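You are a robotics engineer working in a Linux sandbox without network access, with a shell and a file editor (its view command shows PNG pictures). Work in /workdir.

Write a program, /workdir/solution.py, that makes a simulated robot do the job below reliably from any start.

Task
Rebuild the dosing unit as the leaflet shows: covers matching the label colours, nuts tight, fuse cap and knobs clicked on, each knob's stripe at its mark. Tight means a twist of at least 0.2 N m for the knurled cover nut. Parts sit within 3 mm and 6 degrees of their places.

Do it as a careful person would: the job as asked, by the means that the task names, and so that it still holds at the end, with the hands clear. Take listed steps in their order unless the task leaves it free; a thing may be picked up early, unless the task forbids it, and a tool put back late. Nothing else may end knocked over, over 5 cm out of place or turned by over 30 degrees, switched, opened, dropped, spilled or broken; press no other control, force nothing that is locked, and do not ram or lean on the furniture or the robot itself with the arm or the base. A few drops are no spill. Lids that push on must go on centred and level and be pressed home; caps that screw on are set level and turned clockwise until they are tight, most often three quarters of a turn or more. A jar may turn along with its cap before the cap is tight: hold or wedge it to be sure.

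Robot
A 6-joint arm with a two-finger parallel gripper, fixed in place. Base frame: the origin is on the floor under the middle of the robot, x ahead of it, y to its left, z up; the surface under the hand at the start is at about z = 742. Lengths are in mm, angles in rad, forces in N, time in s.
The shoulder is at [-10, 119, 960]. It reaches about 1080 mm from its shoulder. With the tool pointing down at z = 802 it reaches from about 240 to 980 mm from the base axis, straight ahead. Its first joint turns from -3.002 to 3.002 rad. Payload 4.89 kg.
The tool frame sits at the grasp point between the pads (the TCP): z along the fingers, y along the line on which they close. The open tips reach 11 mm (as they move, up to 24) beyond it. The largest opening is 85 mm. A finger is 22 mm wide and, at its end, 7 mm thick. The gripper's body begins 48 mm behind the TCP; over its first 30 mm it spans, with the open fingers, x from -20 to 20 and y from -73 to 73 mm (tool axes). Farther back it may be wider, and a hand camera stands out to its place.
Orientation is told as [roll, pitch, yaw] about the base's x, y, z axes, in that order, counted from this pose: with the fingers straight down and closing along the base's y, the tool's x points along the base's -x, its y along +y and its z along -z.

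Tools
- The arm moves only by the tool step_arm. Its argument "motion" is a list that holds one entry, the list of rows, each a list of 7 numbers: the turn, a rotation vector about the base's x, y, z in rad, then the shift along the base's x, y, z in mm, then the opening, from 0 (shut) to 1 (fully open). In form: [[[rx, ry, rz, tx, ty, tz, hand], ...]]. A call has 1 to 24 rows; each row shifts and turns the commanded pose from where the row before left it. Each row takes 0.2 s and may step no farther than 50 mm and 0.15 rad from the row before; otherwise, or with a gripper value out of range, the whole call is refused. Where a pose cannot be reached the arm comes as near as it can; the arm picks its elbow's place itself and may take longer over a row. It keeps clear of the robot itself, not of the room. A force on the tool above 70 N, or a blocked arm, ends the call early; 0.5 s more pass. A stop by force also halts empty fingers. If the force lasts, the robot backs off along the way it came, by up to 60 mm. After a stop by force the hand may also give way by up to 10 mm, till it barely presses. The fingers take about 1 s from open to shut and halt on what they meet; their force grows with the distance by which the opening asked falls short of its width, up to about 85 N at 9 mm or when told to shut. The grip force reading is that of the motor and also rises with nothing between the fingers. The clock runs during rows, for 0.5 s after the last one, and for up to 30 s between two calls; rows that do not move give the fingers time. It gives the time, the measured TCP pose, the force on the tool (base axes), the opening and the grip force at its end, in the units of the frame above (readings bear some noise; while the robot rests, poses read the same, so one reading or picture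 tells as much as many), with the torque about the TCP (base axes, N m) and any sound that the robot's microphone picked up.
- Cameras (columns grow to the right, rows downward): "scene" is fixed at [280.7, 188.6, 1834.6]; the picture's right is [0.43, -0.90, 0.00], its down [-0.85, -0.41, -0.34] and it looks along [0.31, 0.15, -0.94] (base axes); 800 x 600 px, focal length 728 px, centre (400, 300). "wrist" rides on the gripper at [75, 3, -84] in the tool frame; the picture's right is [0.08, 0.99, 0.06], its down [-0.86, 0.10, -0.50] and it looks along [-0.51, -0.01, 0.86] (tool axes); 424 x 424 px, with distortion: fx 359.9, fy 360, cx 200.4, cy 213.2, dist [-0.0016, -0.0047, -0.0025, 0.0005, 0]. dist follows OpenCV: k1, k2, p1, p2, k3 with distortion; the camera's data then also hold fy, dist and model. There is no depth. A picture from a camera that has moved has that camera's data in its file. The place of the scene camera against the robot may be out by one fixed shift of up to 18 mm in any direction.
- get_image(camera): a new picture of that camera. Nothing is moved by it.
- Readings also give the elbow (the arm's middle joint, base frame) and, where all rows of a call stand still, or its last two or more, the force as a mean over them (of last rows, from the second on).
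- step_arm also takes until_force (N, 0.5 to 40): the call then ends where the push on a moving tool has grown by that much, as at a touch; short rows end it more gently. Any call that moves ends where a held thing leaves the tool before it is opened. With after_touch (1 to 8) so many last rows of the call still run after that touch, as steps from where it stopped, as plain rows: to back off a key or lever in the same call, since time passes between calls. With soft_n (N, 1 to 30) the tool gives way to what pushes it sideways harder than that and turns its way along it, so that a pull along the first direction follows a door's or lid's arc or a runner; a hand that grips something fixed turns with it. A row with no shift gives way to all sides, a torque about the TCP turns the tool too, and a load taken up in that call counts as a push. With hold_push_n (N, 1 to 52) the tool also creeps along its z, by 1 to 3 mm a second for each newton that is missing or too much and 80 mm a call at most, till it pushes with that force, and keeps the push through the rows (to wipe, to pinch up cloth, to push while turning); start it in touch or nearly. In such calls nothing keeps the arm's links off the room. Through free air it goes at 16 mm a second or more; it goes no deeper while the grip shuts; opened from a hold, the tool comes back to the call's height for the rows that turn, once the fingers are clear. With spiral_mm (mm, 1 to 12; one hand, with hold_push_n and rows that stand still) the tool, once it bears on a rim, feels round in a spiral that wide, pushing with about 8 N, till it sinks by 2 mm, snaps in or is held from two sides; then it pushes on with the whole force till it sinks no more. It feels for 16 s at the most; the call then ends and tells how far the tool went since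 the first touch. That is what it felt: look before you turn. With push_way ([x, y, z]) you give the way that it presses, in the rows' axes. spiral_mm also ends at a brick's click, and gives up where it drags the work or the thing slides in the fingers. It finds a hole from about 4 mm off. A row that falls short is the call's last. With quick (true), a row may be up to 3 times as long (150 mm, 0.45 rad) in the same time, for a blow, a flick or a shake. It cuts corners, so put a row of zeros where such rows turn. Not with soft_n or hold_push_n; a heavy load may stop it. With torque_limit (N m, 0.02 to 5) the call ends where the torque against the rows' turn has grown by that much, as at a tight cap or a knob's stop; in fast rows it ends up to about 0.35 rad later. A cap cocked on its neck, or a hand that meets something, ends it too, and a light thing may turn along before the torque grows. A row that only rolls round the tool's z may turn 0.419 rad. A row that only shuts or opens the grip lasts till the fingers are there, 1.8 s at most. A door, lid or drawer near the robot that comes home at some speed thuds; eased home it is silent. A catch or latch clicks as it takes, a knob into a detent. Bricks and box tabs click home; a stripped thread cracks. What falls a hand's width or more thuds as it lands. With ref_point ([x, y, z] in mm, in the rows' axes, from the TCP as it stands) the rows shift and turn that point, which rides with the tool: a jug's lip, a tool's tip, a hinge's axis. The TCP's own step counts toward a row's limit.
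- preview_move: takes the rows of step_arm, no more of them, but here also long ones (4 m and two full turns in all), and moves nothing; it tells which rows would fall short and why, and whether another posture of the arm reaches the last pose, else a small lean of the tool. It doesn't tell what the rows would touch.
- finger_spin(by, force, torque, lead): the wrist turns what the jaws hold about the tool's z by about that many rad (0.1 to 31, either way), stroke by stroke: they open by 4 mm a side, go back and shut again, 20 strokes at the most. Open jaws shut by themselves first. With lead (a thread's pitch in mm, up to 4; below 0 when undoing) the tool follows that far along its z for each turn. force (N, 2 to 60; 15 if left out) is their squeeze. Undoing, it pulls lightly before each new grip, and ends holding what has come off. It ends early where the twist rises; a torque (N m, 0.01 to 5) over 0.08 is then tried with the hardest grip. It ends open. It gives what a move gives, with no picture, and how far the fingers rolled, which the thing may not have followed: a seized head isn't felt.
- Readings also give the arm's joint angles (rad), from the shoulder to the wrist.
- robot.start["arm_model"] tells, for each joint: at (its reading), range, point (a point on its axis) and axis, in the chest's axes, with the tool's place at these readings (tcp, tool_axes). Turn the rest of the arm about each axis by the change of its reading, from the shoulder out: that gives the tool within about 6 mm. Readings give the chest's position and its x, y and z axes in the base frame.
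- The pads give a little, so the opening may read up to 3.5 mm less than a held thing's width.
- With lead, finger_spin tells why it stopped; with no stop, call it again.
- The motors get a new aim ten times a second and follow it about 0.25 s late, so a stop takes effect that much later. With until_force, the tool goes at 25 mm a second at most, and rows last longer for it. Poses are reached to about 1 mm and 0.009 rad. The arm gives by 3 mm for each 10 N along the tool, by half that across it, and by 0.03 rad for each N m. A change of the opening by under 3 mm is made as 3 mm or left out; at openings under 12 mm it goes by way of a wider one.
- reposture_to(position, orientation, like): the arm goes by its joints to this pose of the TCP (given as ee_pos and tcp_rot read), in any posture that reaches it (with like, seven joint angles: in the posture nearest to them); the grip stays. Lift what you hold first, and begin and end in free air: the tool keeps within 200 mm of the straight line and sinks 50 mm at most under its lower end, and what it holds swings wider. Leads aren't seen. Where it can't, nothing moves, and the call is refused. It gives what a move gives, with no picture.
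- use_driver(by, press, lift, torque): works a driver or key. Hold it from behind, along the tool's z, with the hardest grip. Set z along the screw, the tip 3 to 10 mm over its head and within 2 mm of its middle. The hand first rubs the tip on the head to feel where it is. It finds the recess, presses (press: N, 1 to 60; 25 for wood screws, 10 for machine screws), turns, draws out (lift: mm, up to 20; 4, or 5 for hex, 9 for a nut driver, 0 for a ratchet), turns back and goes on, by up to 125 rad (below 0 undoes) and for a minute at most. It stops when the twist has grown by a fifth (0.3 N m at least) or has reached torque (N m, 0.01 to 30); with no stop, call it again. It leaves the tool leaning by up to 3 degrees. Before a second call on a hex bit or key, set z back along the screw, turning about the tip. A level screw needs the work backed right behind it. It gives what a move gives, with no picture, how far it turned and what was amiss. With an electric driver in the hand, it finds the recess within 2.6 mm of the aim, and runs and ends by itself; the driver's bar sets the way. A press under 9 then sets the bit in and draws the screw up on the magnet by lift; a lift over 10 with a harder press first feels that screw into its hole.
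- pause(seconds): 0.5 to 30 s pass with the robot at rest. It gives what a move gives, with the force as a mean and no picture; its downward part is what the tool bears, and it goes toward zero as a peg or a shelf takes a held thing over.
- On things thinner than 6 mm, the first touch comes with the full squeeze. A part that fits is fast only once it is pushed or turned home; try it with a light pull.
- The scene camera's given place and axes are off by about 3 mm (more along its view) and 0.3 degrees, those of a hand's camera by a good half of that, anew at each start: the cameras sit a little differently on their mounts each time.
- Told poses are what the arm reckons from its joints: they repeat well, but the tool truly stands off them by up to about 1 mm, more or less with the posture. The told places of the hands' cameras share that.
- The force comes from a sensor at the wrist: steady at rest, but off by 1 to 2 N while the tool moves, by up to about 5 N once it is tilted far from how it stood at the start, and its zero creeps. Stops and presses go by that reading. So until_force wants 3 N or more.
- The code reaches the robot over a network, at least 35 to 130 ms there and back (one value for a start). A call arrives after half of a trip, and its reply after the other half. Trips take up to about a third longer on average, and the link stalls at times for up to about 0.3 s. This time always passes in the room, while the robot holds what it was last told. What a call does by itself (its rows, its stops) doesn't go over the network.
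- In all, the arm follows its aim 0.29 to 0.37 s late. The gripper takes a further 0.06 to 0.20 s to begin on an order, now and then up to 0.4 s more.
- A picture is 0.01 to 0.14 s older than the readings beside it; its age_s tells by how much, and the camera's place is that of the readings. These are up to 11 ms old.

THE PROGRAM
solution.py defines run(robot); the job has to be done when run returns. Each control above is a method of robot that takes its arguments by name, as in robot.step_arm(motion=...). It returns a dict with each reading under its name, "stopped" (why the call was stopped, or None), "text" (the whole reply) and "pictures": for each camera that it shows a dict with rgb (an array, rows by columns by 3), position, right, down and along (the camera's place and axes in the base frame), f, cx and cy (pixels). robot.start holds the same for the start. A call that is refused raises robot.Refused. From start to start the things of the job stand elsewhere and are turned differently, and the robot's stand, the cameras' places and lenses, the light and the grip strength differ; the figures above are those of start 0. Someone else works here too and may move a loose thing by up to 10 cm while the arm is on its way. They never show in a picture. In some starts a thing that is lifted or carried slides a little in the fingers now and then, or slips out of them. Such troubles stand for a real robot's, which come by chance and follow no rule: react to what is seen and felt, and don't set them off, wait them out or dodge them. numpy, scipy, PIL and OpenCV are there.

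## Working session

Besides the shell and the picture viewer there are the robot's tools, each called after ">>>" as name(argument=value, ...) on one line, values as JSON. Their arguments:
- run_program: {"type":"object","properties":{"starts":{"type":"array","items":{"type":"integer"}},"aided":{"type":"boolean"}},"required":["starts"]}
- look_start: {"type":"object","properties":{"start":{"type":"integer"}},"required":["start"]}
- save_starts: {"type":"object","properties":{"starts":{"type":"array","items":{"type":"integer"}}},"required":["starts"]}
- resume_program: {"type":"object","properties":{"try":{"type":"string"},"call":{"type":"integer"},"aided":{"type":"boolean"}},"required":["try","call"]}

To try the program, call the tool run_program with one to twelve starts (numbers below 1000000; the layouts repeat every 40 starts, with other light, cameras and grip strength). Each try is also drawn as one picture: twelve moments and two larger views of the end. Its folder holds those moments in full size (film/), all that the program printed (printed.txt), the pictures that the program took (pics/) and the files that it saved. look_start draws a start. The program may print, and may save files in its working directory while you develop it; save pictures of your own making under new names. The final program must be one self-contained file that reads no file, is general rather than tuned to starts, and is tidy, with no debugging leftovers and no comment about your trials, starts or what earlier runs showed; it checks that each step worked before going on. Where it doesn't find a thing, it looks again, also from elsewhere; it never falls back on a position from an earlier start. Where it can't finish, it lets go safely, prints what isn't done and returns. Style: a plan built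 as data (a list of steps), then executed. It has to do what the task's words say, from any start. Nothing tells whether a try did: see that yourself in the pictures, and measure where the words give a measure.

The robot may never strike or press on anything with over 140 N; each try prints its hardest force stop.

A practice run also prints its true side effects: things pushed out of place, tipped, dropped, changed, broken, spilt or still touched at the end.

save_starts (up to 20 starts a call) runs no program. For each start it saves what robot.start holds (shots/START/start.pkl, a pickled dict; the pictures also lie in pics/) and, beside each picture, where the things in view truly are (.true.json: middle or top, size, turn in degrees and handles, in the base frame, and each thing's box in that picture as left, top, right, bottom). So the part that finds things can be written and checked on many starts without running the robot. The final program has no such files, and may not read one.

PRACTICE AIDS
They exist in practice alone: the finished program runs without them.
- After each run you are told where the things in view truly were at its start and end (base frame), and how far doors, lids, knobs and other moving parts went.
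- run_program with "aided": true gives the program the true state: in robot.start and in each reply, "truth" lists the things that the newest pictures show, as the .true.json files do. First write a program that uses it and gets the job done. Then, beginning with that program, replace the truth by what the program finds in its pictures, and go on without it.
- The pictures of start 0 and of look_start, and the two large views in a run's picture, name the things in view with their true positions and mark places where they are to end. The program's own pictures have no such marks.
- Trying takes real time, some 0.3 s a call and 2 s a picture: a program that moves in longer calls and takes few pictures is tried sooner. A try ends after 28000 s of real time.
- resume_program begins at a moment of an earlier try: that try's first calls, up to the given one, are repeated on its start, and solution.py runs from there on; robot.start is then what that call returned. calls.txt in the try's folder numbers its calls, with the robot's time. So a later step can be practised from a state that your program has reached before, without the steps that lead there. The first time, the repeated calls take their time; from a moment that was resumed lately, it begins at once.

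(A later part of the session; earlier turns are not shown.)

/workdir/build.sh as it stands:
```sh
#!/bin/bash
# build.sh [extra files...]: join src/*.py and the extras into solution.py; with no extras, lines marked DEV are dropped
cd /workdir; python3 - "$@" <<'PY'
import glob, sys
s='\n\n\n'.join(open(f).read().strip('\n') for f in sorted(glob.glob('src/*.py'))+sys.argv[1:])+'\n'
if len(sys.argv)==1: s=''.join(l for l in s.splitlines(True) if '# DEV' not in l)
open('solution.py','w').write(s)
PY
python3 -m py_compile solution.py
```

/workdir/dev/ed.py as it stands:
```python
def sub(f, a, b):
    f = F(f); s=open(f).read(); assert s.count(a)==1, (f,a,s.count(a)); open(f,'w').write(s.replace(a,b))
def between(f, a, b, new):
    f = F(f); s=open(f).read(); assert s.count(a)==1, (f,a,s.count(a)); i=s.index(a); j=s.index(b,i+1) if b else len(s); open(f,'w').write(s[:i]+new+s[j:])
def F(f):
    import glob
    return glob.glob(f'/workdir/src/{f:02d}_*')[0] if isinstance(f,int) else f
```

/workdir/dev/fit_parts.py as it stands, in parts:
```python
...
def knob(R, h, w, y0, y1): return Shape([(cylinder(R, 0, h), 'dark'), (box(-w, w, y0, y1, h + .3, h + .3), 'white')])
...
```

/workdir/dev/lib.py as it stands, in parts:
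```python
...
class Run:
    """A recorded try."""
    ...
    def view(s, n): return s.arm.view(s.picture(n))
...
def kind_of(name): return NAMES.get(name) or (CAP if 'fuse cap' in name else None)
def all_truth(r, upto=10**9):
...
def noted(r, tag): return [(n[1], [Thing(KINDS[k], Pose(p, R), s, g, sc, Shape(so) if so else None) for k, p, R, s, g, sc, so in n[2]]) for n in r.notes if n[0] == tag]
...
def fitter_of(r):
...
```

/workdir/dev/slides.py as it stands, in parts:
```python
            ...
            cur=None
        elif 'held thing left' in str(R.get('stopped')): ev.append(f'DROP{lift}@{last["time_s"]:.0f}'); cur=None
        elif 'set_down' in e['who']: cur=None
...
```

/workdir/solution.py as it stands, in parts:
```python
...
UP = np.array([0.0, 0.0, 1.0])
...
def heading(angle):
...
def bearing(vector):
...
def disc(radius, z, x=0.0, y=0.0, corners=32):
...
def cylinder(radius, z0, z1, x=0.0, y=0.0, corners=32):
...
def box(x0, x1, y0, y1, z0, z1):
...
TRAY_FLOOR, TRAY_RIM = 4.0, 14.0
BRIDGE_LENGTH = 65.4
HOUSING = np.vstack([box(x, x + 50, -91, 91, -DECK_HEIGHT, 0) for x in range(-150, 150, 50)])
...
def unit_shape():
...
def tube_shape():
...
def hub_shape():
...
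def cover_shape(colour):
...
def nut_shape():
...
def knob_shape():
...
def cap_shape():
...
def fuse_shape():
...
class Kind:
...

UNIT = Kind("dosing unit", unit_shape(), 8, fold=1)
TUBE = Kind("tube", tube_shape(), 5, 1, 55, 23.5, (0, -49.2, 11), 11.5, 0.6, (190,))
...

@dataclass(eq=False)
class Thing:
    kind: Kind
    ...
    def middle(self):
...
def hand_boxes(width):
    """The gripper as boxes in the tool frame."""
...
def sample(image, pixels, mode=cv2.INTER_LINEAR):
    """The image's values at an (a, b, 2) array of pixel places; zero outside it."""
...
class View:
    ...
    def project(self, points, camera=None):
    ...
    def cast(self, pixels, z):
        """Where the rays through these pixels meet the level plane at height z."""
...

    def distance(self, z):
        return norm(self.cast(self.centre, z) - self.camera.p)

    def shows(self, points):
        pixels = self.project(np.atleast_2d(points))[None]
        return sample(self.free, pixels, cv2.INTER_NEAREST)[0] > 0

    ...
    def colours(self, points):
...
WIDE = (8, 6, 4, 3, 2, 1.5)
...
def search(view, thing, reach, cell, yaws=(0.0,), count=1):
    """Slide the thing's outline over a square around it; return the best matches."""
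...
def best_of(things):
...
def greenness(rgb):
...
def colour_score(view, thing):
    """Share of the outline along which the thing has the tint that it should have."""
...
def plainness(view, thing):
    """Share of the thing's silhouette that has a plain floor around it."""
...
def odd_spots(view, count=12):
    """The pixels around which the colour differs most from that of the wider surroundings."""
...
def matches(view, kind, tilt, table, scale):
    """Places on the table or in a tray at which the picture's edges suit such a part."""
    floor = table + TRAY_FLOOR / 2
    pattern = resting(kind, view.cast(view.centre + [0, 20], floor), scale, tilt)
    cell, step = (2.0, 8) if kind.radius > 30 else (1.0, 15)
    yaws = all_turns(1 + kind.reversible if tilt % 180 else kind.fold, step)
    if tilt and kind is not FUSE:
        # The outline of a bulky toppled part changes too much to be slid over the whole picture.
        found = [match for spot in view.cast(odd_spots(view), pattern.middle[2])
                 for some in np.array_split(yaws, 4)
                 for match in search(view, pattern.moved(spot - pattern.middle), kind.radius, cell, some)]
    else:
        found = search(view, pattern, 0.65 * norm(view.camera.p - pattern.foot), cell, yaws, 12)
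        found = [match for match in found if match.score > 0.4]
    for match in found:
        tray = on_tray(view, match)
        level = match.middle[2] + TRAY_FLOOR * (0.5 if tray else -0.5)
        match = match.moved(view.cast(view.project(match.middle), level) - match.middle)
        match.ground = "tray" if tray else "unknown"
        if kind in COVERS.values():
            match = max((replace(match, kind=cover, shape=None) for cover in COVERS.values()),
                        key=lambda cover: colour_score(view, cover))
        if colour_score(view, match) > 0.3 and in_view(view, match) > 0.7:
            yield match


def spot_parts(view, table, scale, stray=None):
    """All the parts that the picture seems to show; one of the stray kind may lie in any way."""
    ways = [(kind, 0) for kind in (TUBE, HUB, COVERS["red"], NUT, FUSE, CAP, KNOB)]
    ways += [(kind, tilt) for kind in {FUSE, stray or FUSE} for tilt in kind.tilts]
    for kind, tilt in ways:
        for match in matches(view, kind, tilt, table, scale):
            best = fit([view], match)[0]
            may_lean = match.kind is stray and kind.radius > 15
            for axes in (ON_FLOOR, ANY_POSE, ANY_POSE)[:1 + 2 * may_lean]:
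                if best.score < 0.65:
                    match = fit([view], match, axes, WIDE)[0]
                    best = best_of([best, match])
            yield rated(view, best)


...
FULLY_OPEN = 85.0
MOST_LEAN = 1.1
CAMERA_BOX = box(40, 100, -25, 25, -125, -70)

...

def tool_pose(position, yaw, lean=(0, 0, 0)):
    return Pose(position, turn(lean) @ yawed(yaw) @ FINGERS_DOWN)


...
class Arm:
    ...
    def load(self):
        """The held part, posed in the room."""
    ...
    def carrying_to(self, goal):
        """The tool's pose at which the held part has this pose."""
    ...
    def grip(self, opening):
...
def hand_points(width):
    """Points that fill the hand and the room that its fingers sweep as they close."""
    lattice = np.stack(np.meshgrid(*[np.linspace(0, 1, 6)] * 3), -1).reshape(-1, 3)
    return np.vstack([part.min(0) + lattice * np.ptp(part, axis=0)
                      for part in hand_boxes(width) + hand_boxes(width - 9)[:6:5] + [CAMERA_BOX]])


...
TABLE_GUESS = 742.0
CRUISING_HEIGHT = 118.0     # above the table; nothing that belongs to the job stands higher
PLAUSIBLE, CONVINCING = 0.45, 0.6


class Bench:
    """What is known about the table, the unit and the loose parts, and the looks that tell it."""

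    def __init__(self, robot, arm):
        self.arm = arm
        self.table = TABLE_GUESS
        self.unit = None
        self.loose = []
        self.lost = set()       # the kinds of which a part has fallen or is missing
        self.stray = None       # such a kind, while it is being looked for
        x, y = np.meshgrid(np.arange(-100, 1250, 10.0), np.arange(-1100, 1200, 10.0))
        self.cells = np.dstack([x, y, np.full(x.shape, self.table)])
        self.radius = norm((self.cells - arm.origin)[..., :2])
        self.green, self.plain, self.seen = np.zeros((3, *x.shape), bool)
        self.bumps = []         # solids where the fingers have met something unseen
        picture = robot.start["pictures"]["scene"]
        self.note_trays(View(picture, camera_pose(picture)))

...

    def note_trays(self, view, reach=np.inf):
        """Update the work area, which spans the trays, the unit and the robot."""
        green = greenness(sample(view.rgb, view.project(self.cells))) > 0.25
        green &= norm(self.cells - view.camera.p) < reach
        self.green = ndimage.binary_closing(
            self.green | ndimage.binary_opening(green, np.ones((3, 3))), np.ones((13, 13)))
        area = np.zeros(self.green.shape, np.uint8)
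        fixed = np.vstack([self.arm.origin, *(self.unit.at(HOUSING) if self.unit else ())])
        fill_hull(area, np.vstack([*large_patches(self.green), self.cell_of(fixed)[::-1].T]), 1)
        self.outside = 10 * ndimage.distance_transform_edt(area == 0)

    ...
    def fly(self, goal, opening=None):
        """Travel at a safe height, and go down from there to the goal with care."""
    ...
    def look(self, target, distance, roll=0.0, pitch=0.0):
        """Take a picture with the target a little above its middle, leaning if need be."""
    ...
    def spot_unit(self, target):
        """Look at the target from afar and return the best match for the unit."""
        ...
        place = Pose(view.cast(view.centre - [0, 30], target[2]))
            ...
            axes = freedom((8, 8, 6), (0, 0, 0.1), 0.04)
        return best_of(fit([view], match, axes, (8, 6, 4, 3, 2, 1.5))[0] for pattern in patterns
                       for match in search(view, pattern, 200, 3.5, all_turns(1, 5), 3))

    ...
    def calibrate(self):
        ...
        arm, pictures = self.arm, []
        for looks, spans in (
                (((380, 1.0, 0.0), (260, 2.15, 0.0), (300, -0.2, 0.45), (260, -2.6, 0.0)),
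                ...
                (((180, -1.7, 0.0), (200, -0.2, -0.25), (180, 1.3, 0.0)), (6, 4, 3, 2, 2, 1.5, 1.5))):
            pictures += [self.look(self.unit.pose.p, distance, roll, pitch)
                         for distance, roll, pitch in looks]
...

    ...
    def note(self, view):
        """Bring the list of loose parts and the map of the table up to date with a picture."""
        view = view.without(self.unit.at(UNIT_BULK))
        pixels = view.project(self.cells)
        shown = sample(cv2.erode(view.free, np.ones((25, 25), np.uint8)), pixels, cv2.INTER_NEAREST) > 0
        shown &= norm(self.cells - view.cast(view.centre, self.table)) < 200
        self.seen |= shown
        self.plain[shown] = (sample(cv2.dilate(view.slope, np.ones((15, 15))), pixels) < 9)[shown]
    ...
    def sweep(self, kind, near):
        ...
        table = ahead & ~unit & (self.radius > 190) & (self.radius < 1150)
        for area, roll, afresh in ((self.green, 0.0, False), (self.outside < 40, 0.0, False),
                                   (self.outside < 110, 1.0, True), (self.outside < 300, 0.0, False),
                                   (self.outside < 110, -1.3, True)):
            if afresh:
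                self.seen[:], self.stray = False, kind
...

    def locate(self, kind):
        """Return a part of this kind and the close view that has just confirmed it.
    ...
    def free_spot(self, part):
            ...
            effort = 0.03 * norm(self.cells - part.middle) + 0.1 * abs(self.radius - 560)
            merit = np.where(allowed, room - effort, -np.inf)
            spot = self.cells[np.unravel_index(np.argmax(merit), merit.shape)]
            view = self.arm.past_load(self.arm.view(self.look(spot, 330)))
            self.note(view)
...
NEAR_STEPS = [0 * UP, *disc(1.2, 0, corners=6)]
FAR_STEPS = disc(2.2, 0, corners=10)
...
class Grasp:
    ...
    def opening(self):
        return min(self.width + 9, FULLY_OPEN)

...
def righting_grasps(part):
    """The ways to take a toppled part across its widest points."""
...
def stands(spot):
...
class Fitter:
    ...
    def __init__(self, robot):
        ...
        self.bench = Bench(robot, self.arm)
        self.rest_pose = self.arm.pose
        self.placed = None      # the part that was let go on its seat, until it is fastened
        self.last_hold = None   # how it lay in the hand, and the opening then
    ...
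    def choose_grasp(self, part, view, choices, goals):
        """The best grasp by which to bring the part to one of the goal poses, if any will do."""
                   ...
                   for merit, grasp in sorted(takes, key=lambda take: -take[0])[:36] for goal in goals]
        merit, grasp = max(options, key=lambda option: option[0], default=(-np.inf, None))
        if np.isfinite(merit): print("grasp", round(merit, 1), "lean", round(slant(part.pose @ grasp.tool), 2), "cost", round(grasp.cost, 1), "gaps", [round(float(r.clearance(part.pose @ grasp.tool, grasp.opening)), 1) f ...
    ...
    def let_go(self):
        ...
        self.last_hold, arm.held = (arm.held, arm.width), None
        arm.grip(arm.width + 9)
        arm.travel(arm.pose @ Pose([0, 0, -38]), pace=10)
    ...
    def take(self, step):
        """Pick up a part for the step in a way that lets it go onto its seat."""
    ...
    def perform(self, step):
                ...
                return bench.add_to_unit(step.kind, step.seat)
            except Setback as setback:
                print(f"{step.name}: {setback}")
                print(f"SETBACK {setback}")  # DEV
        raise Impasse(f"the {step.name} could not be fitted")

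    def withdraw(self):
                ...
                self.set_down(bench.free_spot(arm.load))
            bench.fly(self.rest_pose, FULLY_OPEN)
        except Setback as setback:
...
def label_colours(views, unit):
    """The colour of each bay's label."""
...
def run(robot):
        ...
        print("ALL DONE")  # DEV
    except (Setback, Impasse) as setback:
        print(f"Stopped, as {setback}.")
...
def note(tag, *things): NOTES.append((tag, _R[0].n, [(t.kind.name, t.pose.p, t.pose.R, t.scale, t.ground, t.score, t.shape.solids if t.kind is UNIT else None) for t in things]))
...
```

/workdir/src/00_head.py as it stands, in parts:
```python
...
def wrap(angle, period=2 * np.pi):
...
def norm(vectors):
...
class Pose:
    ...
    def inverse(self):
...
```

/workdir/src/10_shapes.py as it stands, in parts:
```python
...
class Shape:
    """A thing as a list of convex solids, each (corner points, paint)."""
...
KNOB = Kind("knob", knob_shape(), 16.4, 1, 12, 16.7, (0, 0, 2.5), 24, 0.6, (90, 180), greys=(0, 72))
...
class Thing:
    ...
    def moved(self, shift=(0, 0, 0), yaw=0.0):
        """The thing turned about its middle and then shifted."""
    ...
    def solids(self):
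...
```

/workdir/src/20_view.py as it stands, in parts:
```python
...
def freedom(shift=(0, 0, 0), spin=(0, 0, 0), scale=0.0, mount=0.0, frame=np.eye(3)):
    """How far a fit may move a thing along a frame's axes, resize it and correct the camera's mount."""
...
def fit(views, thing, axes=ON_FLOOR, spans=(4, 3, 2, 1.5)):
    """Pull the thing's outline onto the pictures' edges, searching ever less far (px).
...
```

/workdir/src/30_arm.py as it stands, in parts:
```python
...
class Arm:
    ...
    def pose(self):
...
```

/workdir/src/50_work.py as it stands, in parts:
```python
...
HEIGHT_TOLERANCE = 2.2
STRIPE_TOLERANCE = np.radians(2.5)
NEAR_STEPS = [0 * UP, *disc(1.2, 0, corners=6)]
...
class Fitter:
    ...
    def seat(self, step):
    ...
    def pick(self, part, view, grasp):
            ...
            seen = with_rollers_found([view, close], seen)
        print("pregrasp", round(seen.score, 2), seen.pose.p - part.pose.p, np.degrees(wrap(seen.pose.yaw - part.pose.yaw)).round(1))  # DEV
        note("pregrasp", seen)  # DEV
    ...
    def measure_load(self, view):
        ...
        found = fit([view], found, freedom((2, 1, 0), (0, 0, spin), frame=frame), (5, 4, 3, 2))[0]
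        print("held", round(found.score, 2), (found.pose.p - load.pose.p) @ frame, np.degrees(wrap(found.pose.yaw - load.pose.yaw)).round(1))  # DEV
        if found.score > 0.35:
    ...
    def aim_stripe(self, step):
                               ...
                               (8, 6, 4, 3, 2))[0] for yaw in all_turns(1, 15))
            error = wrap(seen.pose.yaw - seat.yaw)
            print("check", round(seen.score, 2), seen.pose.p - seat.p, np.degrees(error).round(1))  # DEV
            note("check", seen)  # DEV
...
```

```bash
cd /workdir && cat > dev/t_knob.py <<'E'
from lib import *
A=[]
for d in sorted(sum((glob.glob(f'runs/{p}*') for p in sys.argv[1:]),[])):
    r=Run(d); row=[]
    for n,(t,) in noted(r,'check'):
        T=sum((e['reply'].get('truth',[]) for e in r.log[n:]),[]); u=[x for x in T if 'unit' in x['name']]; k=[x for x in T if 'knob' in x['name'] and norm(np.subtract(x['centre'],t.pose.p)[:2])<5]
        if u:
            U=[th for m,th in noted(r,'hover') if m<n][-1][1]; v=r.view(n)
            s=fit([v],replace(t,shape=Shape(KNOB.shape.solids[-1:]),ground='dark'),freedom((2,2,0),(0,0,.2)),(3,2,1.5))[0]
            row.append((wrap(k[0]['yaw']-u[0]['yaw'],360) if k else np.nan,np.degrees(wrap(t.pose.yaw-U.pose.yaw)),np.degrees(wrap(s.pose.yaw-U.pose.yaw)),s.score))
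    A+=row
    if d[5:8]=='024': print(d[-4:],*np.array(row).T.round(1))
A=np.array(A); A=A[np.isfinite(A[:,0])]
for j in (1,2): print(len(A),'meas-true',(A[:,j]-A[:,0]).mean().round(2),(A[:,j]-A[:,0]).std().round(2),np.sort(A[:,j]-A[:,0])[[0,1,2,-3,-2,-1]])
E
python3 dev/t_knob.py 018 022 024
```

```text
1009 [nan -2. nan] [-1.  -0.5 -0.1] [-2.  -1.7  0.4] [1. 1. 1.]
1023 [nan  1. nan] [-0.4  0.9  0. ] [0.6 1.5 0.8] [1. 1. 1.]
1027 [nan nan -2.] [ 0.1 -0.8 -0.7] [-1.   0.  -1.7] [1. 1. 1.]
1029 [nan nan -1.] [ 0.2 -0.3  0.1] [ 0.7 -0.6 -1.2] [1. 1. 1.]
1030 [nan  0. nan] [-0.1  0.4 -0.8] [-0.2 -0.3  0.2] [1. 1. 1.]
1035 [nan -1. nan] [ 1.   0.1 -2.1] [ 1.1 -0.5 -3.4] [1. 1. 1.]
1036 [nan  0.] [-0.5  0.1] [0.  0.7] [1. 1.]
1038 [-1. nan nan] [ 0.4  0.3 -0.5] [-0.5 -1.2  0.5] [1. 1. 1.]
1039 [nan nan -2.] [ 0.5 -2.1  0.1] [-0.4 -2.7 -1.4] [1. 1. 1.]
32 meas-true 0.21 1.33 [-2.51 -2.33 -2.09  1.49  2.08  2.39]
32 meas-true 0.11 0.41 [-0.66 -0.59 -0.58  0.57  0.6   0.73]
```

```bash
cd /workdir/dev && cat >> ../src/25_detect.py <<'E'


def with_stripe_found(view, knob):
    """The upright knob, turned as the sides of its stripe alone tell."""
    stripe = replace(knob, shape=Shape(KNOB.shape.solids[-1:]), ground="dark")
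    stripe = fit([view], stripe, freedom((2, 2, 0), (0, 0, 0.2)), (3, 2, 1.5))[0]
    return knob.moved(yaw=stripe.pose.yaw - knob.pose.yaw) if stripe.score > 0.7 else knob
E
cat > /tmp/e.py <<'E'
from ed import *
sub(50,'''            error = wrap(seen.pose.yaw - seat.yaw)
''','''            error = wrap(with_stripe_found(view, seen).pose.yaw - seat.yaw)
''')
sub(50,'''        print("held", round''','''        if found.kind is KNOB:
            found = with_stripe_found(view, found)
        print("held", round''')
sub(50,"STRIPE_TOLERANCE = np.radians(2.5)","STRIPE_TOLERANCE = np.radians(3)")
E
python3 -c "exec(open('/tmp/e.py').read())"; cd ..; cat > dev/t_knob2.py <<'E'
from lib import *
A=[]
for d in sorted(sum((glob.glob(f'runs/{p}*') for p in sys.argv[1:]),[])):
    r=Run(d)
    for n,(t,U) in noted(r,'hover'):
        if t.kind is not KNOB: continue
        k=[x for x in r.log[n]['reply']['truth'] if 'knob' in x['name'] and norm(np.subtract(x['centre'],t.pose.p)[:2])<5]
        if k: A.append([wrap(np.degrees(q.pose.yaw)-k[0]['yaw'],360) for q in (t,with_stripe_found(r.view(n),t))])
A=np.array(A); print(len(A),A.mean(0),A.std(0),abs(A).max(0),(A[:,0]==A[:,1]).sum())
E
python3 dev/t_knob2.py 018 022 024
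```

```text
32 [0.38 0.08] [1.16 0.48] [2.61 1.11] 0
```

```bash
cd /workdir && cat > dev/t_drops.py <<'E'
from lib import *
G=[]
for d in sorted(sum((glob.glob(f'runs/{p}*') for p in sys.argv[1:]),[])):
    r=Run(d); out=lambda p: round(float(norm(np.maximum(abs(r.unit.pose.inverse()(p))[:2]-np.array([150,91])*r.scale,0))))
    for e in r.log[1:]:
        R=e['reply']
        if e['who']==['pick','grip']:
            g=R; t=min([t for t in R['truth'] if kind_of(t['name'])],key=lambda t:norm(np.subtract(R['ee_pos'],t['centre'])))
            if 20<R['width']<23.5 and 'nut' in t['name']: G.append(out(R['ee_pos']))
        if 'held thing left' in str(R.get('stopped')):
            nxt=[x for x in noted(r,'pregrasp') if x[0]>e['n']]
            later=[x['reply']['truth'] for x in r.log[e['n']:e['n']+8] if x['reply'].get('truth')][-1]
            new=[x for x in later if kind_of(x['name']) and not any(norm(np.subtract(x['centre'],y['centre']))<3 for y in all_truth(r,e['n']))]
            print(d[5:],e['n'],t['name'].split()[-1],'pick',out(g['ee_pos']),'stop',out(R['ee_pos']),'travel',round(norm(np.subtract(g['ee_pos'],R['ee_pos'])[:2])),[(x['name'].split()[-1],out(x['centre']),round(norm(np.subtract(g['ee_pos'],x['centre'])[:2])),x['tilt'],round(x['centre'][2]-r.table)) for x in new])
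print(len(G),np.percentile(G,[0,5,10,25,50,75]))
E
python3 dev/t_drops.py 018 022 024
```

```text
018_start1009 216 nut pick 170 stop 81 travel 92 [('cover', 0, 232, 0, 87), ('cover', 0, 248, 0, 87), ('cover', 0, 295, 0, 87), ('fuse', 268, 98, 90, 9)]
018_start1011 219 cover pick 274 stop 240 travel 85 [('cover', 0, 412, 0, 83), ('cover', 0, 365, 0, 83), ('cover', 275, 2, 0, 14)]
018_start1015 366 fuse pick 138 stop 91 travel 49 [('cover', 0, 368, 0, 86), ('cover', 0, 287, 0, 86), ('cover', 0, 218, 0, 86)]
018_start1016 270 nut pick 271 stop 117 travel 160 [('cover', 0, 340, 0, 89), ('cover', 0, 371, 0, 89), ('nut', 174, 131, 90, 14)]
022_start1029 56 tube pick 285 stop 181 travel 142 [('tube', 240, 57, 0, 14)]
022_start1029 369 nut pick 164 stop 57 travel 113 [('cover', 0, 386, 0, 85), ('cover', 0, 309, 0, 85)]
022_start1030 318 nut pick 152 stop 42 travel 116 [('cover', 0, 369, 0, 83), ('cover', 0, 312, 0, 83), ('cover', 0, 274, 0, 83), ('nut', 0, 274, 0, 89), ('nut', 164, 27, 90, 14)]
022_start1035 273 nut pick 198 stop 80 travel 130 [('cover', 0, 258, 0, 86), ('cover', 0, 273, 0, 86), ('cover', 0, 317, 0, 86), ('nut', 217, 44, 180, 11)]
024_start1030 215 nut pick 158 stop 46 travel 123 [('cover', 0, 223, 0, 83), ('cover', 0, 220, 0, 83), ('cover', 0, 252, 0, 83)]
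024_start1035 214 fuse pick 221 stop 190 travel 37 [('cover', 0, 389, 0, 86), ('cover', 0, 353, 0, 86), ('cover', 0, 340, 0, 86)]
024_start1035 350 fuse pick 172 stop 117 travel 55 [('cover', 0, 338, 0, 86), ('cover', 0, 301, 0, 86), ('cover', 0, 291, 0, 86)]
120 [ 31.    75.95  96.9  132.5  187.   224.  ]
```

```bash
cd /workdir && grep -n '.\{101,\}' src/*.py | grep -v '# DEV' | cut -c5-; ./build.sh; python3 - <<'E'
import ast,re
s=open('/workdir/solution.py').read(); t=ast.parse(s)
names=set()
for n in ast.walk(t):
    if isinstance(n,(ast.FunctionDef,ast.ClassDef)): names.add(n.name)
    elif isinstance(n,ast.Name) and isinstance(n.ctx,ast.Store): names.add(n.id)
    elif isinstance(n,ast.Attribute) and isinstance(n.ctx,ast.Store): names.add(n.attr)
    elif isinstance(n,ast.alias): names.add(n.asname or n.name)
print([n for n in names if len(re.findall(r'\b'+n+r'\b',s))<2])
for f in ast.walk(t):
    if isinstance(f,ast.FunctionDef):
        st={n.id for n in ast.walk(f) if isinstance(n,ast.Name) and isinstance(n.ctx,ast.Store)}|{a.arg for a in f.args.args}
        ld={n.id for n in ast.walk(f) if isinstance(n,ast.Name) and isinstance(n.ctx,ast.Load)}
        if st-ld-{'_'}: print(f.name,st-ld-{'_'})
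E
```

```text
10_shapes.py:95:    return Shape([*rollers, (box(-5, 5, -5, 5, 1.3, 13), "orange"), (cylinder(19, 13, 15), "orange"),
20_view.py:59:        self.slope = norm(np.dstack(np.gradient(cv2.GaussianBlur(self.rgb, (0, 0), 0.8), axis=(0, 1))))
20_view.py:162:    """How far a fit may move a thing along a frame's axes, resize it and correct the camera's mount."""
25_detect.py:8:    """The (column, row) places of each patch of the mask that is not far smaller than the largest."""
25_detect.py:11:    return [np.argwhere(labels == index)[:, ::-1] for index in np.flatnonzero(sizes > sizes.max() / 5)]
25_detect.py:65:    return outline.lengths[rim] @ (sample(view.slope, band).max(1) < 12) / outline.lengths[rim].sum()
25_detect.py:69:    """How far the patch that the thing covers is unlike all around it, and as light as it should be."""
25_detect.py:79:    return min(0.4 + 0.06 * contrast, 1.1) * max(1 - abs(grey - np.clip(grey, *thing.kind.greys)) / 40, 0.5)
25_detect.py:83:    trust = min(colour_score(view, thing) / 0.75, 1.0) * min(0.5 + 0.7 * plainness(view, thing), 1.0)
25_detect.py:117:                 for match in search(view, pattern.moved(spot - pattern.middle), kind.radius, cell, some)]
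40_cell.py:81:            tool = tool_pose((0, 0, 0), outward + roll, (pitch + extra) * heading(outward + np.pi / 2))
40_cell.py:105:        targets = [self.arm.origin + 620 * heading(angle) for angle in (0.45, 0.1, 0.8, -0.25, 1.15)]
40_cell.py:117:                if norm(match.pose.p - target) < 40 and match.score > (CONVINCING if self.unit else 0.68):
40_cell.py:129:                (((180, -1.7, 0.0), (200, -0.2, -0.25), (180, 1.3, 0.0)), (6, 4, 3, 2, 2, 1.5, 1.5))):
40_cell.py:158:        shown = sample(cv2.erode(view.free, np.ones((25, 25), np.uint8)), pixels, cv2.INTER_NEAREST) > 0
40_cell.py:165:                  or norm(part.middle - view.cast(view.centre, self.table)) > 0.55 * view.distance(self.table)]
40_cell.py:192:                                   (self.outside < 110, 1.0, True), (self.outside < 300, 0.0, False),
40_cell.py:203:                best = np.unravel_index(np.argmax(gain / (300 + norm(self.cells - near))), gain.shape)
40_cell.py:268:            room = 10 * ndimage.distance_transform_edt((self.plain | ~self.seen) & (self.outside < 60))
50_work.py:33:            holds += [(hold, np.pi / 2, BRIDGE_LENGTH, 0), (np.array([0, -5, 1.5]), np.pi / 2, 60.2, 8)]
50_work.py:130:        options = [(merit + self.merit(goal @ grasp.landing @ grasp.tool, grasp.opening, there), grasp)
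50_work.py:131:                   for merit, grasp in sorted(takes, key=lambda take: -take[0])[:36] for goal in goals]
50_work.py:139:        return np.argmax([self.merit(arm.carrying_to(goal), arm.width + 9, there) for goal in goals])
50_work.py:250:                if step.kind.fold and abs(wrap(seat.yaw - arm.load.pose.yaw)) * step.kind.radius > 0.4:
50_work.py:260:        tries = [*product(NEAR_STEPS, [0]), *product([0 * UP], joint.twists), *product(FAR_STEPS, [0])]
50_work.py:292:        """Touch the part on its seat with the shut finger tips; return how much too high it stands."""
50_work.py:399:        """After a setback, lift the part off; if it is gone or fast on its seat, lift the bare hand."""
['__post_init__', '__call__', 'run', '__matmul__']
```

```bash
cd /workdir/dev && cat > /tmp/e.py <<'E'
from ed import *
sub(10,'''    return Shape([*rollers, (box(-5, 5, -5, 5, 1.3, 13), "orange"), (cylinder(19, 13, 15), "orange"),
                  (cylinder(5.8, 15, 26), "orange"), (disc(4.9, 27), "face")])''',
'''    body = (box(-5, 5, -5, 5, 1.3, 13), cylinder(19, 13, 15), cylinder(5.8, 15, 26))
    return Shape([*rollers, *((points, "orange") for points in body), (disc(4.9, 27), "face")])''')
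between(10,'UNIT = Kind(','@dataclass(eq=False)\nclass Thing','''UNIT = Kind("dosing unit", unit_shape(), level=8, fold=1)
TUBE = Kind("tube", tube_shape(), level=5, fold=1, radius=55, height=23.5,
            hold=(0, -49.2, 11), width=11.5, tilts=(190,))
HUB = Kind("hub", hub_shape(), level=14, fold=4, radius=19.5, height=26.5,
           hold=(0, 0, 16.3), width=12, threshold=0.45, tilts=(73, 100, 140))
COVERS = {colour: Kind(f"{colour} cover", cover_shape(colour), level=3, fold=2, radius=55.5,
                       height=21.5, hold=(0, 0, 7.5), width=24, threshold=0.45, tilts=(147, 180))
          for colour in ("red", "blue", "yellow")}
NUT = Kind("nut", nut_shape(), level=13.2, radius=11, height=13.5,
           hold=(0, 0, 1.3), width=22, tilts=(90,), reversible=True, greys=(75, 255))
FUSE = Kind("fuse", fuse_shape(), level=37.5, radius=5.2, height=37.5, hold=(0, 0, 26),
            width=10.3, threshold=0.65, tilts=(90,), reversible=True, greys=(120, 255))
CAP = Kind("fuse cap", cap_shape(), level=27.9, radius=14, height=28.8,
           hold=(0, 0, 12), width=28, threshold=0.5, tilts=(90, 180), greys=(70, 255))
KNOB = Kind("knob", knob_shape(), level=16.4, fold=1, radius=12, height=16.7,
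            hold=(0, 0, 2.5), width=24, tilts=(90, 180), greys=(0, 72))


''')
sub(20,'''        self.slope = norm(np.dstack(np.gradient(cv2.GaussianBlur(self.rgb, (0, 0), 0.8), axis=(0, 1))))''',
'''        smooth = cv2.GaussianBlur(self.rgb, (0, 0), 0.8)
        self.slope = norm(np.dstack(np.gradient(smooth, axis=(0, 1))))''')
sub(20,"""How far a fit may move a thing along a frame's axes, resize it and correct the camera's mount.""","""How far a fit may move a thing in a frame, resize it and correct the camera's mount.""")
sub(25,"""The (column, row) places of each patch of the mask that is not far smaller than the largest.""","""The (column, row) places of each of the mask's larger patches.""")
sub(25,'''    return [np.argwhere(labels == index)[:, ::-1] for index in np.flatnonzero(sizes > sizes.max() / 5)]''',
'''    return [np.argwhere(labels == index)[:, ::-1]
            for index in np.flatnonzero(sizes > sizes.max() / 5)]''')
sub(25,"return outline.lengths[rim] @ (sample(view.slope, band).max(1) < 12) / outline.lengths[rim].sum()","return np.average(sample(view.slope, band).max(1) < 12, weights=outline.lengths[rim] + 1e-9)")
sub(25,"How far the patch that the thing covers is unlike all around it, and as light as it should be.","How far the patch that the thing covers is unlike all around it, and of the right grey.")
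sub(25,'''    return min(0.4 + 0.06 * contrast, 1.1) * max(1 - abs(grey - np.clip(grey, *thing.kind.greys)) / 40, 0.5)''',
'''    mismatch = abs(grey - np.clip(grey, *thing.kind.greys))
    return min(0.4 + 0.06 * contrast, 1.1) * max(1 - mismatch / 40, 0.5)''')
sub(25,'''    trust = min(colour_score(view, thing) / 0.75, 1.0) * min(0.5 + 0.7 * plainness(view, thing), 1.0)''',
'''    """The match with its score weighted by what the colours and the surroundings say."""
    trust = min(colour_score(view, thing) / 0.75, 1) * min(0.5 + 0.7 * plainness(view, thing), 1)''')
sub(25,'''        found = [match for spot in view.cast(odd_spots(view), pattern.middle[2])
                 for some in np.array_split(yaws, 4)
                 for match in search(view, pattern.moved(spot - pattern.middle), kind.radius, cell, some)]''',
'''        shifts = view.cast(odd_spots(view), pattern.middle[2]) - pattern.middle
        found = [match for shift, some in product(shifts, np.array_split(yaws, 4))
                 for match in search(view, pattern.moved(shift), kind.radius, cell, some)]''')
sub(40,'''            tool = tool_pose((0, 0, 0), outward + roll, (pitch + extra) * heading(outward + np.pi / 2))''',
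'''            lean = (pitch + extra) * heading(outward + np.pi / 2)
            tool = tool_pose((0, 0, 0), outward + roll, lean)''')
sub(40,"targets = [self.arm.origin + 620 * heading(angle) for angle in (0.45, 0.1, 0.8, -0.25, 1.15)]","""ahead = bearing(self.home.p - self.arm.origin)
        targets = [self.arm.origin + 620 * heading(ahead + 0.35 * k) for k in (0, -1, 1, -2, 2, -3)]""")
sub(40,'''        self.arm = arm
        self.table = TABLE_GUESS''','''        self.arm, self.home = arm, arm.pose
        self.table = TABLE_GUESS''')
sub(50,"        self.rest_pose = self.arm.pose\n","")
sub(50,"bench.fly(self.rest_pose, FULLY_OPEN)","bench.fly(bench.home, FULLY_OPEN)")
sub(40,'''                if norm(match.pose.p - target) < 40 and match.score > (CONVINCING if self.unit else 0.68):''',
'''                centred = norm(match.pose.p - target) < 40
                if centred and match.score > CONVINCING + 0.08 * (not self.unit):''')
sub(40,"fit([view], match, axes, (8, 6, 4, 3, 2, 1.5))[0]","fit([view], match, axes, WIDE)[0]")
between(40,"        for looks, spans in (","            pictures += [","        for looks, spans in CALIBRATION:\n")
sub(40,'''PLAUSIBLE, CONVINCING = 0.45, 0.6
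''','''PLAUSIBLE, CONVINCING = 0.45, 0.6
# Rounds of looks (distance, roll, pitch) at the unit, each with the spans of its fit.
CALIBRATION = (
    (((380, 1.0, 0.0), (260, 2.15, 0.0), (300, -0.2, 0.45), (260, -2.6, 0.0)),
     (16, 14, 12, 10, 8, 6, 4, 3, 2)),
    (((180, -1.7, 0.0), (200, -0.2, -0.25), (180, 1.3, 0.0)), (6, 4, 3, 2, 2, 1.5, 1.5)),
)
''')
between(40,"        pixels = view.project(self.cells)\n","        self.seen |= shown",'''        pixels, middle = view.project(self.cells), view.cast(view.centre, self.table)
        inner = cv2.erode(view.free, np.ones((25, 25), np.uint8))
        shown = (sample(inner, pixels, cv2.INTER_NEAREST) > 0) & (norm(self.cells - middle) < 200)
''')
sub(40,"or norm(part.middle - view.cast(view.centre, self.table)) > 0.55 * view.distance(self.table)]","or norm(part.middle - middle) > 0.55 * norm(view.camera.p - middle)]")
between(20,"    def distance(self, z):","    def shows(","")
between(40,"        for area, roll, afresh in (","            if afresh:",'''        beside, afar = self.outside < 110, self.outside < 300
        for area, roll, afresh in ((self.green, 0.0, False), (self.outside < 40, 0.0, False),
                                   (beside, 1.0, True), (afar, 0.0, False), (beside, -1.3, True)):
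''')
between(40,"                best = np.unravel_index(np.argmax(gain","    def locate(",'''                target = self.best_cell(gain / (300 + norm(self.cells - near)))
                self.seen |= norm(self.cells - target) < 60
                self.note(self.arm.view(self.look(target, 330, roll)))

''')
sub(40,'''    def note_trays(self''','''    def best_cell(self, merits):
        return self.cells[np.unravel_index(np.argmax(merits), merits.shape)]

    def note_trays(self''')
sub(40,'''            room = 10 * ndimage.distance_transform_edt((self.plain | ~self.seen) & (self.outside < 60))
            room = np.minimum(np.minimum(room, beside_unit.max(-1)), need + 40)
''','''            empty = (self.plain | ~self.seen) & (self.outside < 60)
            room = np.minimum(10 * ndimage.distance_transform_edt(empty), beside_unit.max(-1))
''')
sub(40,'''            merit = np.where(allowed, room - effort, -np.inf)
            spot = self.cells[np.unravel_index(np.argmax(merit), merit.shape)]
''','''            spot = self.best_cell(np.where(allowed, np.minimum(room, need + 40) - effort, -np.inf))
''')
sub(50,'''            holds += [(hold, np.pi / 2, BRIDGE_LENGTH, 0), (np.array([0, -5, 1.5]), np.pi / 2, 60.2, 8)]''',
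'''            holds += [(hold, np.pi / 2, BRIDGE_LENGTH, 0),
                      (np.array([0, -5, 1.5]), np.pi / 2, LOOP_WIDTH, 8)]''')
sub(10,"BRIDGE_LENGTH = 65.4","BRIDGE_LENGTH, LOOP_WIDTH = 65.4, 60.2      # of a tube")
between(50,"        options = [(merit + self.merit(goal","        merit, grasp = max(options",'''        takes.sort(key=lambda take: -take[0])
        options = []
        for (merit, grasp), goal in product(takes[:36], goals):
            tool = goal @ grasp.landing @ grasp.tool
            options.append((merit + self.merit(tool, grasp.opening, there), grasp))
''')
sub(50,'''        return np.argmax([self.merit(arm.carrying_to(goal), arm.width + 9, there) for goal in goals])''',
'''        return np.argmax([self.merit(arm.carrying_to(goal), arm.width + PLAY, there)
                          for goal in goals])''')
sub(50,"return min(self.width + 9, FULLY_OPEN)","return min(self.width + PLAY, FULLY_OPEN)")
sub(50,"arm.grip(arm.width + 9)","arm.grip(arm.width + PLAY)")
sub(35,'''    return np.vstack([part.min(0) + lattice * np.ptp(part, axis=0)
                      for part in hand_boxes(width) + hand_boxes(width - 9)[:6:5] + [CAMERA_BOX]])''',
'''    closed_pads = hand_boxes(width - PLAY)[:6:5]
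    return np.vstack([part.min(0) + lattice * np.ptp(part, axis=0)
                      for part in [*hand_boxes(width), *closed_pads, CAMERA_BOX]])''')
sub(30,"MOST_LEAN = 1.1\n","PLAY = 9.0      # by which the fingers open wider than a part\nMOST_LEAN = 1.1\n")
sub(50,'''                if step.kind.fold and abs(wrap(seat.yaw - arm.load.pose.yaw)) * step.kind.radius > 0.4:''',
'''                skew = abs(wrap(seat.yaw - arm.load.pose.yaw))
                if step.kind.fold and skew * step.kind.radius > 0.4:''')
sub(50,'''        tries = [*product(NEAR_STEPS, [0]), *product([0 * UP], joint.twists), *product(FAR_STEPS, [0])]''',
'''        tries = [*product(NEAR_STEPS, [0]), *product([0 * UP], joint.twists),
                 *product(FAR_STEPS, [0])]''')
sub(50,"Touch the part on its seat with the shut finger tips; return how much too high it stands.","Touch the seated part with the shut finger tips; return how much too high it stands.")
sub(50,"After a setback, lift the part off; if it is gone or fast on its seat, lift the bare hand.","After a setback, lift the part off, unless it is gone or is fast on its seat.")
sub(30,'''def tool_pose(''','''# A picture or a pose that defeats the arithmetic is a setback like any other.
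SETBACKS = (Setback, ValueError, IndexError, cv2.error)


def tool_pose(''')
sub(50,'''            except Setback as setback:
                print(f"{step.name}''','''            except SETBACKS as setback:
                print(f"{step.name}''')
sub(50,'''                print(f"SETBACK {setback}")  # DEV
''','''                print(f"SETBACK {setback}", "" if isinstance(setback, Setback) else _tb.format_exc())  # DEV
''')
sub(50,'''        except Setback as setback:
            print(f"The hand''','''        except SETBACKS as setback:
            print(f"The hand''')
sub(60,"except (Setback, Impasse) as setback:","except (Impasse, *SETBACKS) as setback:")
E
python3 -c "exec(open('/tmp/e.py').read())"; cd ..;  grep -n '.\{101,\}' src/*.py | grep -v '# DEV' | cut -c5-; grep -n "\.distance(" src/*.py; ./build.sh; wc -l solution.py; python3 - <<'E'
import glob,pickle,numpy as np
B=[]
for f in glob.glob('/workdir/shots/*/start.pkl'):
    s=pickle.load(open(f,'rb')); o=np.array(s['arm_model']['point'][0])+s['chest position']; d=s['ee_pos']-o; B.append(np.arctan2(d[1],d[0]))
print(np.percentile(B,[0,50,100]))
E
```

```text
1823 solution.py
[-0.80608487  0.15573714  1.29596169]
```

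```bash
cd /workdir/dev && cat > /tmp/e.py <<'E'
from ed import *
sub(40,"""ahead = bearing(self.home.p - self.arm.origin)
        targets = [self.arm.origin + 620 * heading(ahead + 0.35 * k) for k in (0, -1, 1, -2, 2, -3)]""",
"""targets = [self.arm.origin + 620 * heading(0.35 * k) for k in (0, 1, -1, 2, -2, 3, -3)]""")
E
python3 -c "exec(open('/tmp/e.py').read())"; cd ..; grep -n '.\{101,\}' src/*.py | grep -v '# DEV' | cut -c5-; ./build.sh; wc -l solution.py; grep -n "DEV\|NOTES\|note(\"\|print(" solution.py; sed -n '/def find_unit/,/def survey/p' solution.py
```

```text
1822 solution.py
1734:                print(f"{step.name}: {setback}")
1748:            print(f"The hand could not be withdrawn: {setback}.")
1818:        print("The dosing unit is rebuilt.")
1820:        print(f"Stopped, as {setback}.")
1821:        print("Not done:", ", ".join(step.name for step in plan) or "the whole job")
    def find_unit(self):
        """Look where the unit was or between the trays, then all along the table."""
        deck = self.unit.pose.p[2] if self.unit else self.table + DECK_HEIGHT
        targets = [self.arm.origin + 620 * heading(0.35 * k) for k in (0, 1, -1, 2, -2, 3, -3)]
        if self.green.any():
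            targets.insert(0, (self.cells[self.green].min(0) + self.cells[self.green].max(0)) / 2)
        if self.unit:
            targets.insert(0, self.unit.pose.p)
        for target in targets:
            target = at_height(target, deck)
            for _ in range(3):
                match = self.spot_unit(target)
                if not match or match.score < PLAUSIBLE:
                    break
                centred = norm(match.pose.p - target) < 40
                if centred and match.score > CONVINCING + 0.08 * (not self.unit):
                    self.unit = match
                    return
                target = at_height(match.pose.p, deck)
        raise Setback("the dosing unit was not found")

    def calibrate(self):
        """Fit the unit and the hand camera's mount together, from far and near around the unit."""
        arm, pictures = self.arm, []
        for looks, spans in CALIBRATION:
            pictures += [self.look(self.unit.pose.p, distance, roll, pitch)
                         for distance, roll, pitch in looks]
            self.unit, correction = fit([arm.view(picture) for picture in pictures], self.unit,
                                        freedom((8, 8, 8), (0, 0, 0.1), 0.04, 2.0), spans)
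            arm.mount = arm.mount @ correction
        return [arm.view(picture) for picture in pictures]

    def survey(self):
```

```bash
cd /workdir && cat > dev/t_smoke.py <<'E'
from lib import *
import builtins, ast, time
src=open('solution.py').read(); g={}; exec(compile(src,'solution.py','exec'),g)
import symtable
def walk(t):
    for s in t.get_symbols():
        if s.is_global() and s.is_referenced() and s.get_name() not in g and not hasattr(builtins,s.get_name()): print('UNDEFINED',t.get_name(),s.get_name())
    for c in t.get_children(): walk(c)
walk(symtable.symtable(src,'solution.py','exec'))
r=Run('runs/024_start1035'); f=fitter_of(r); b=f.bench; b.stray=NUT; t=time.time()
v=r.view(319); P=b.note(v); print([(p.kind.name,round(p.score,2),p.upright) for p in P], round(time.time()-t,1))
p=best_of(p for p in P if p.kind is NUT and not p.upright)
print(bool(f.choose_grasp(p,v,righting_grasps(p),stands(np.array([592,-181,735.])))), round(time.time()-t,1))
print(label_colours([r.view(n) for n in r.pics[2:8]],r.unit), greenness(v.colours(p.middle)))
r=Run('runs/024_start1036'); U=noted(r,'hover')[-1][1][1]; print(fit([r.view(r.pics[-1])],U,freedom((3,3,0),(0,0,.01)),(10,8,6,4,3,2))[0].score)
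E
python3 dev/t_smoke.py
```

```text
UNDEFINED top x
UNDEFINED top colour
[('fuse', 0.83, True), ('fuse cap', 0.69, True), ('knob', 0.82, True), ('knob', 0.87, True), ('knob', 0.81, True), ('nut', 0.64, False), ('nut', 0.48, False), ('nut', 0.76, False)] 2.8
grasp 74.4 lean 1.04 cost -43.8 gaps [19.0, 19.0]
True 3.9
('red', 'blue', 'yellow') 0.048516873
0.5471283434762436
```

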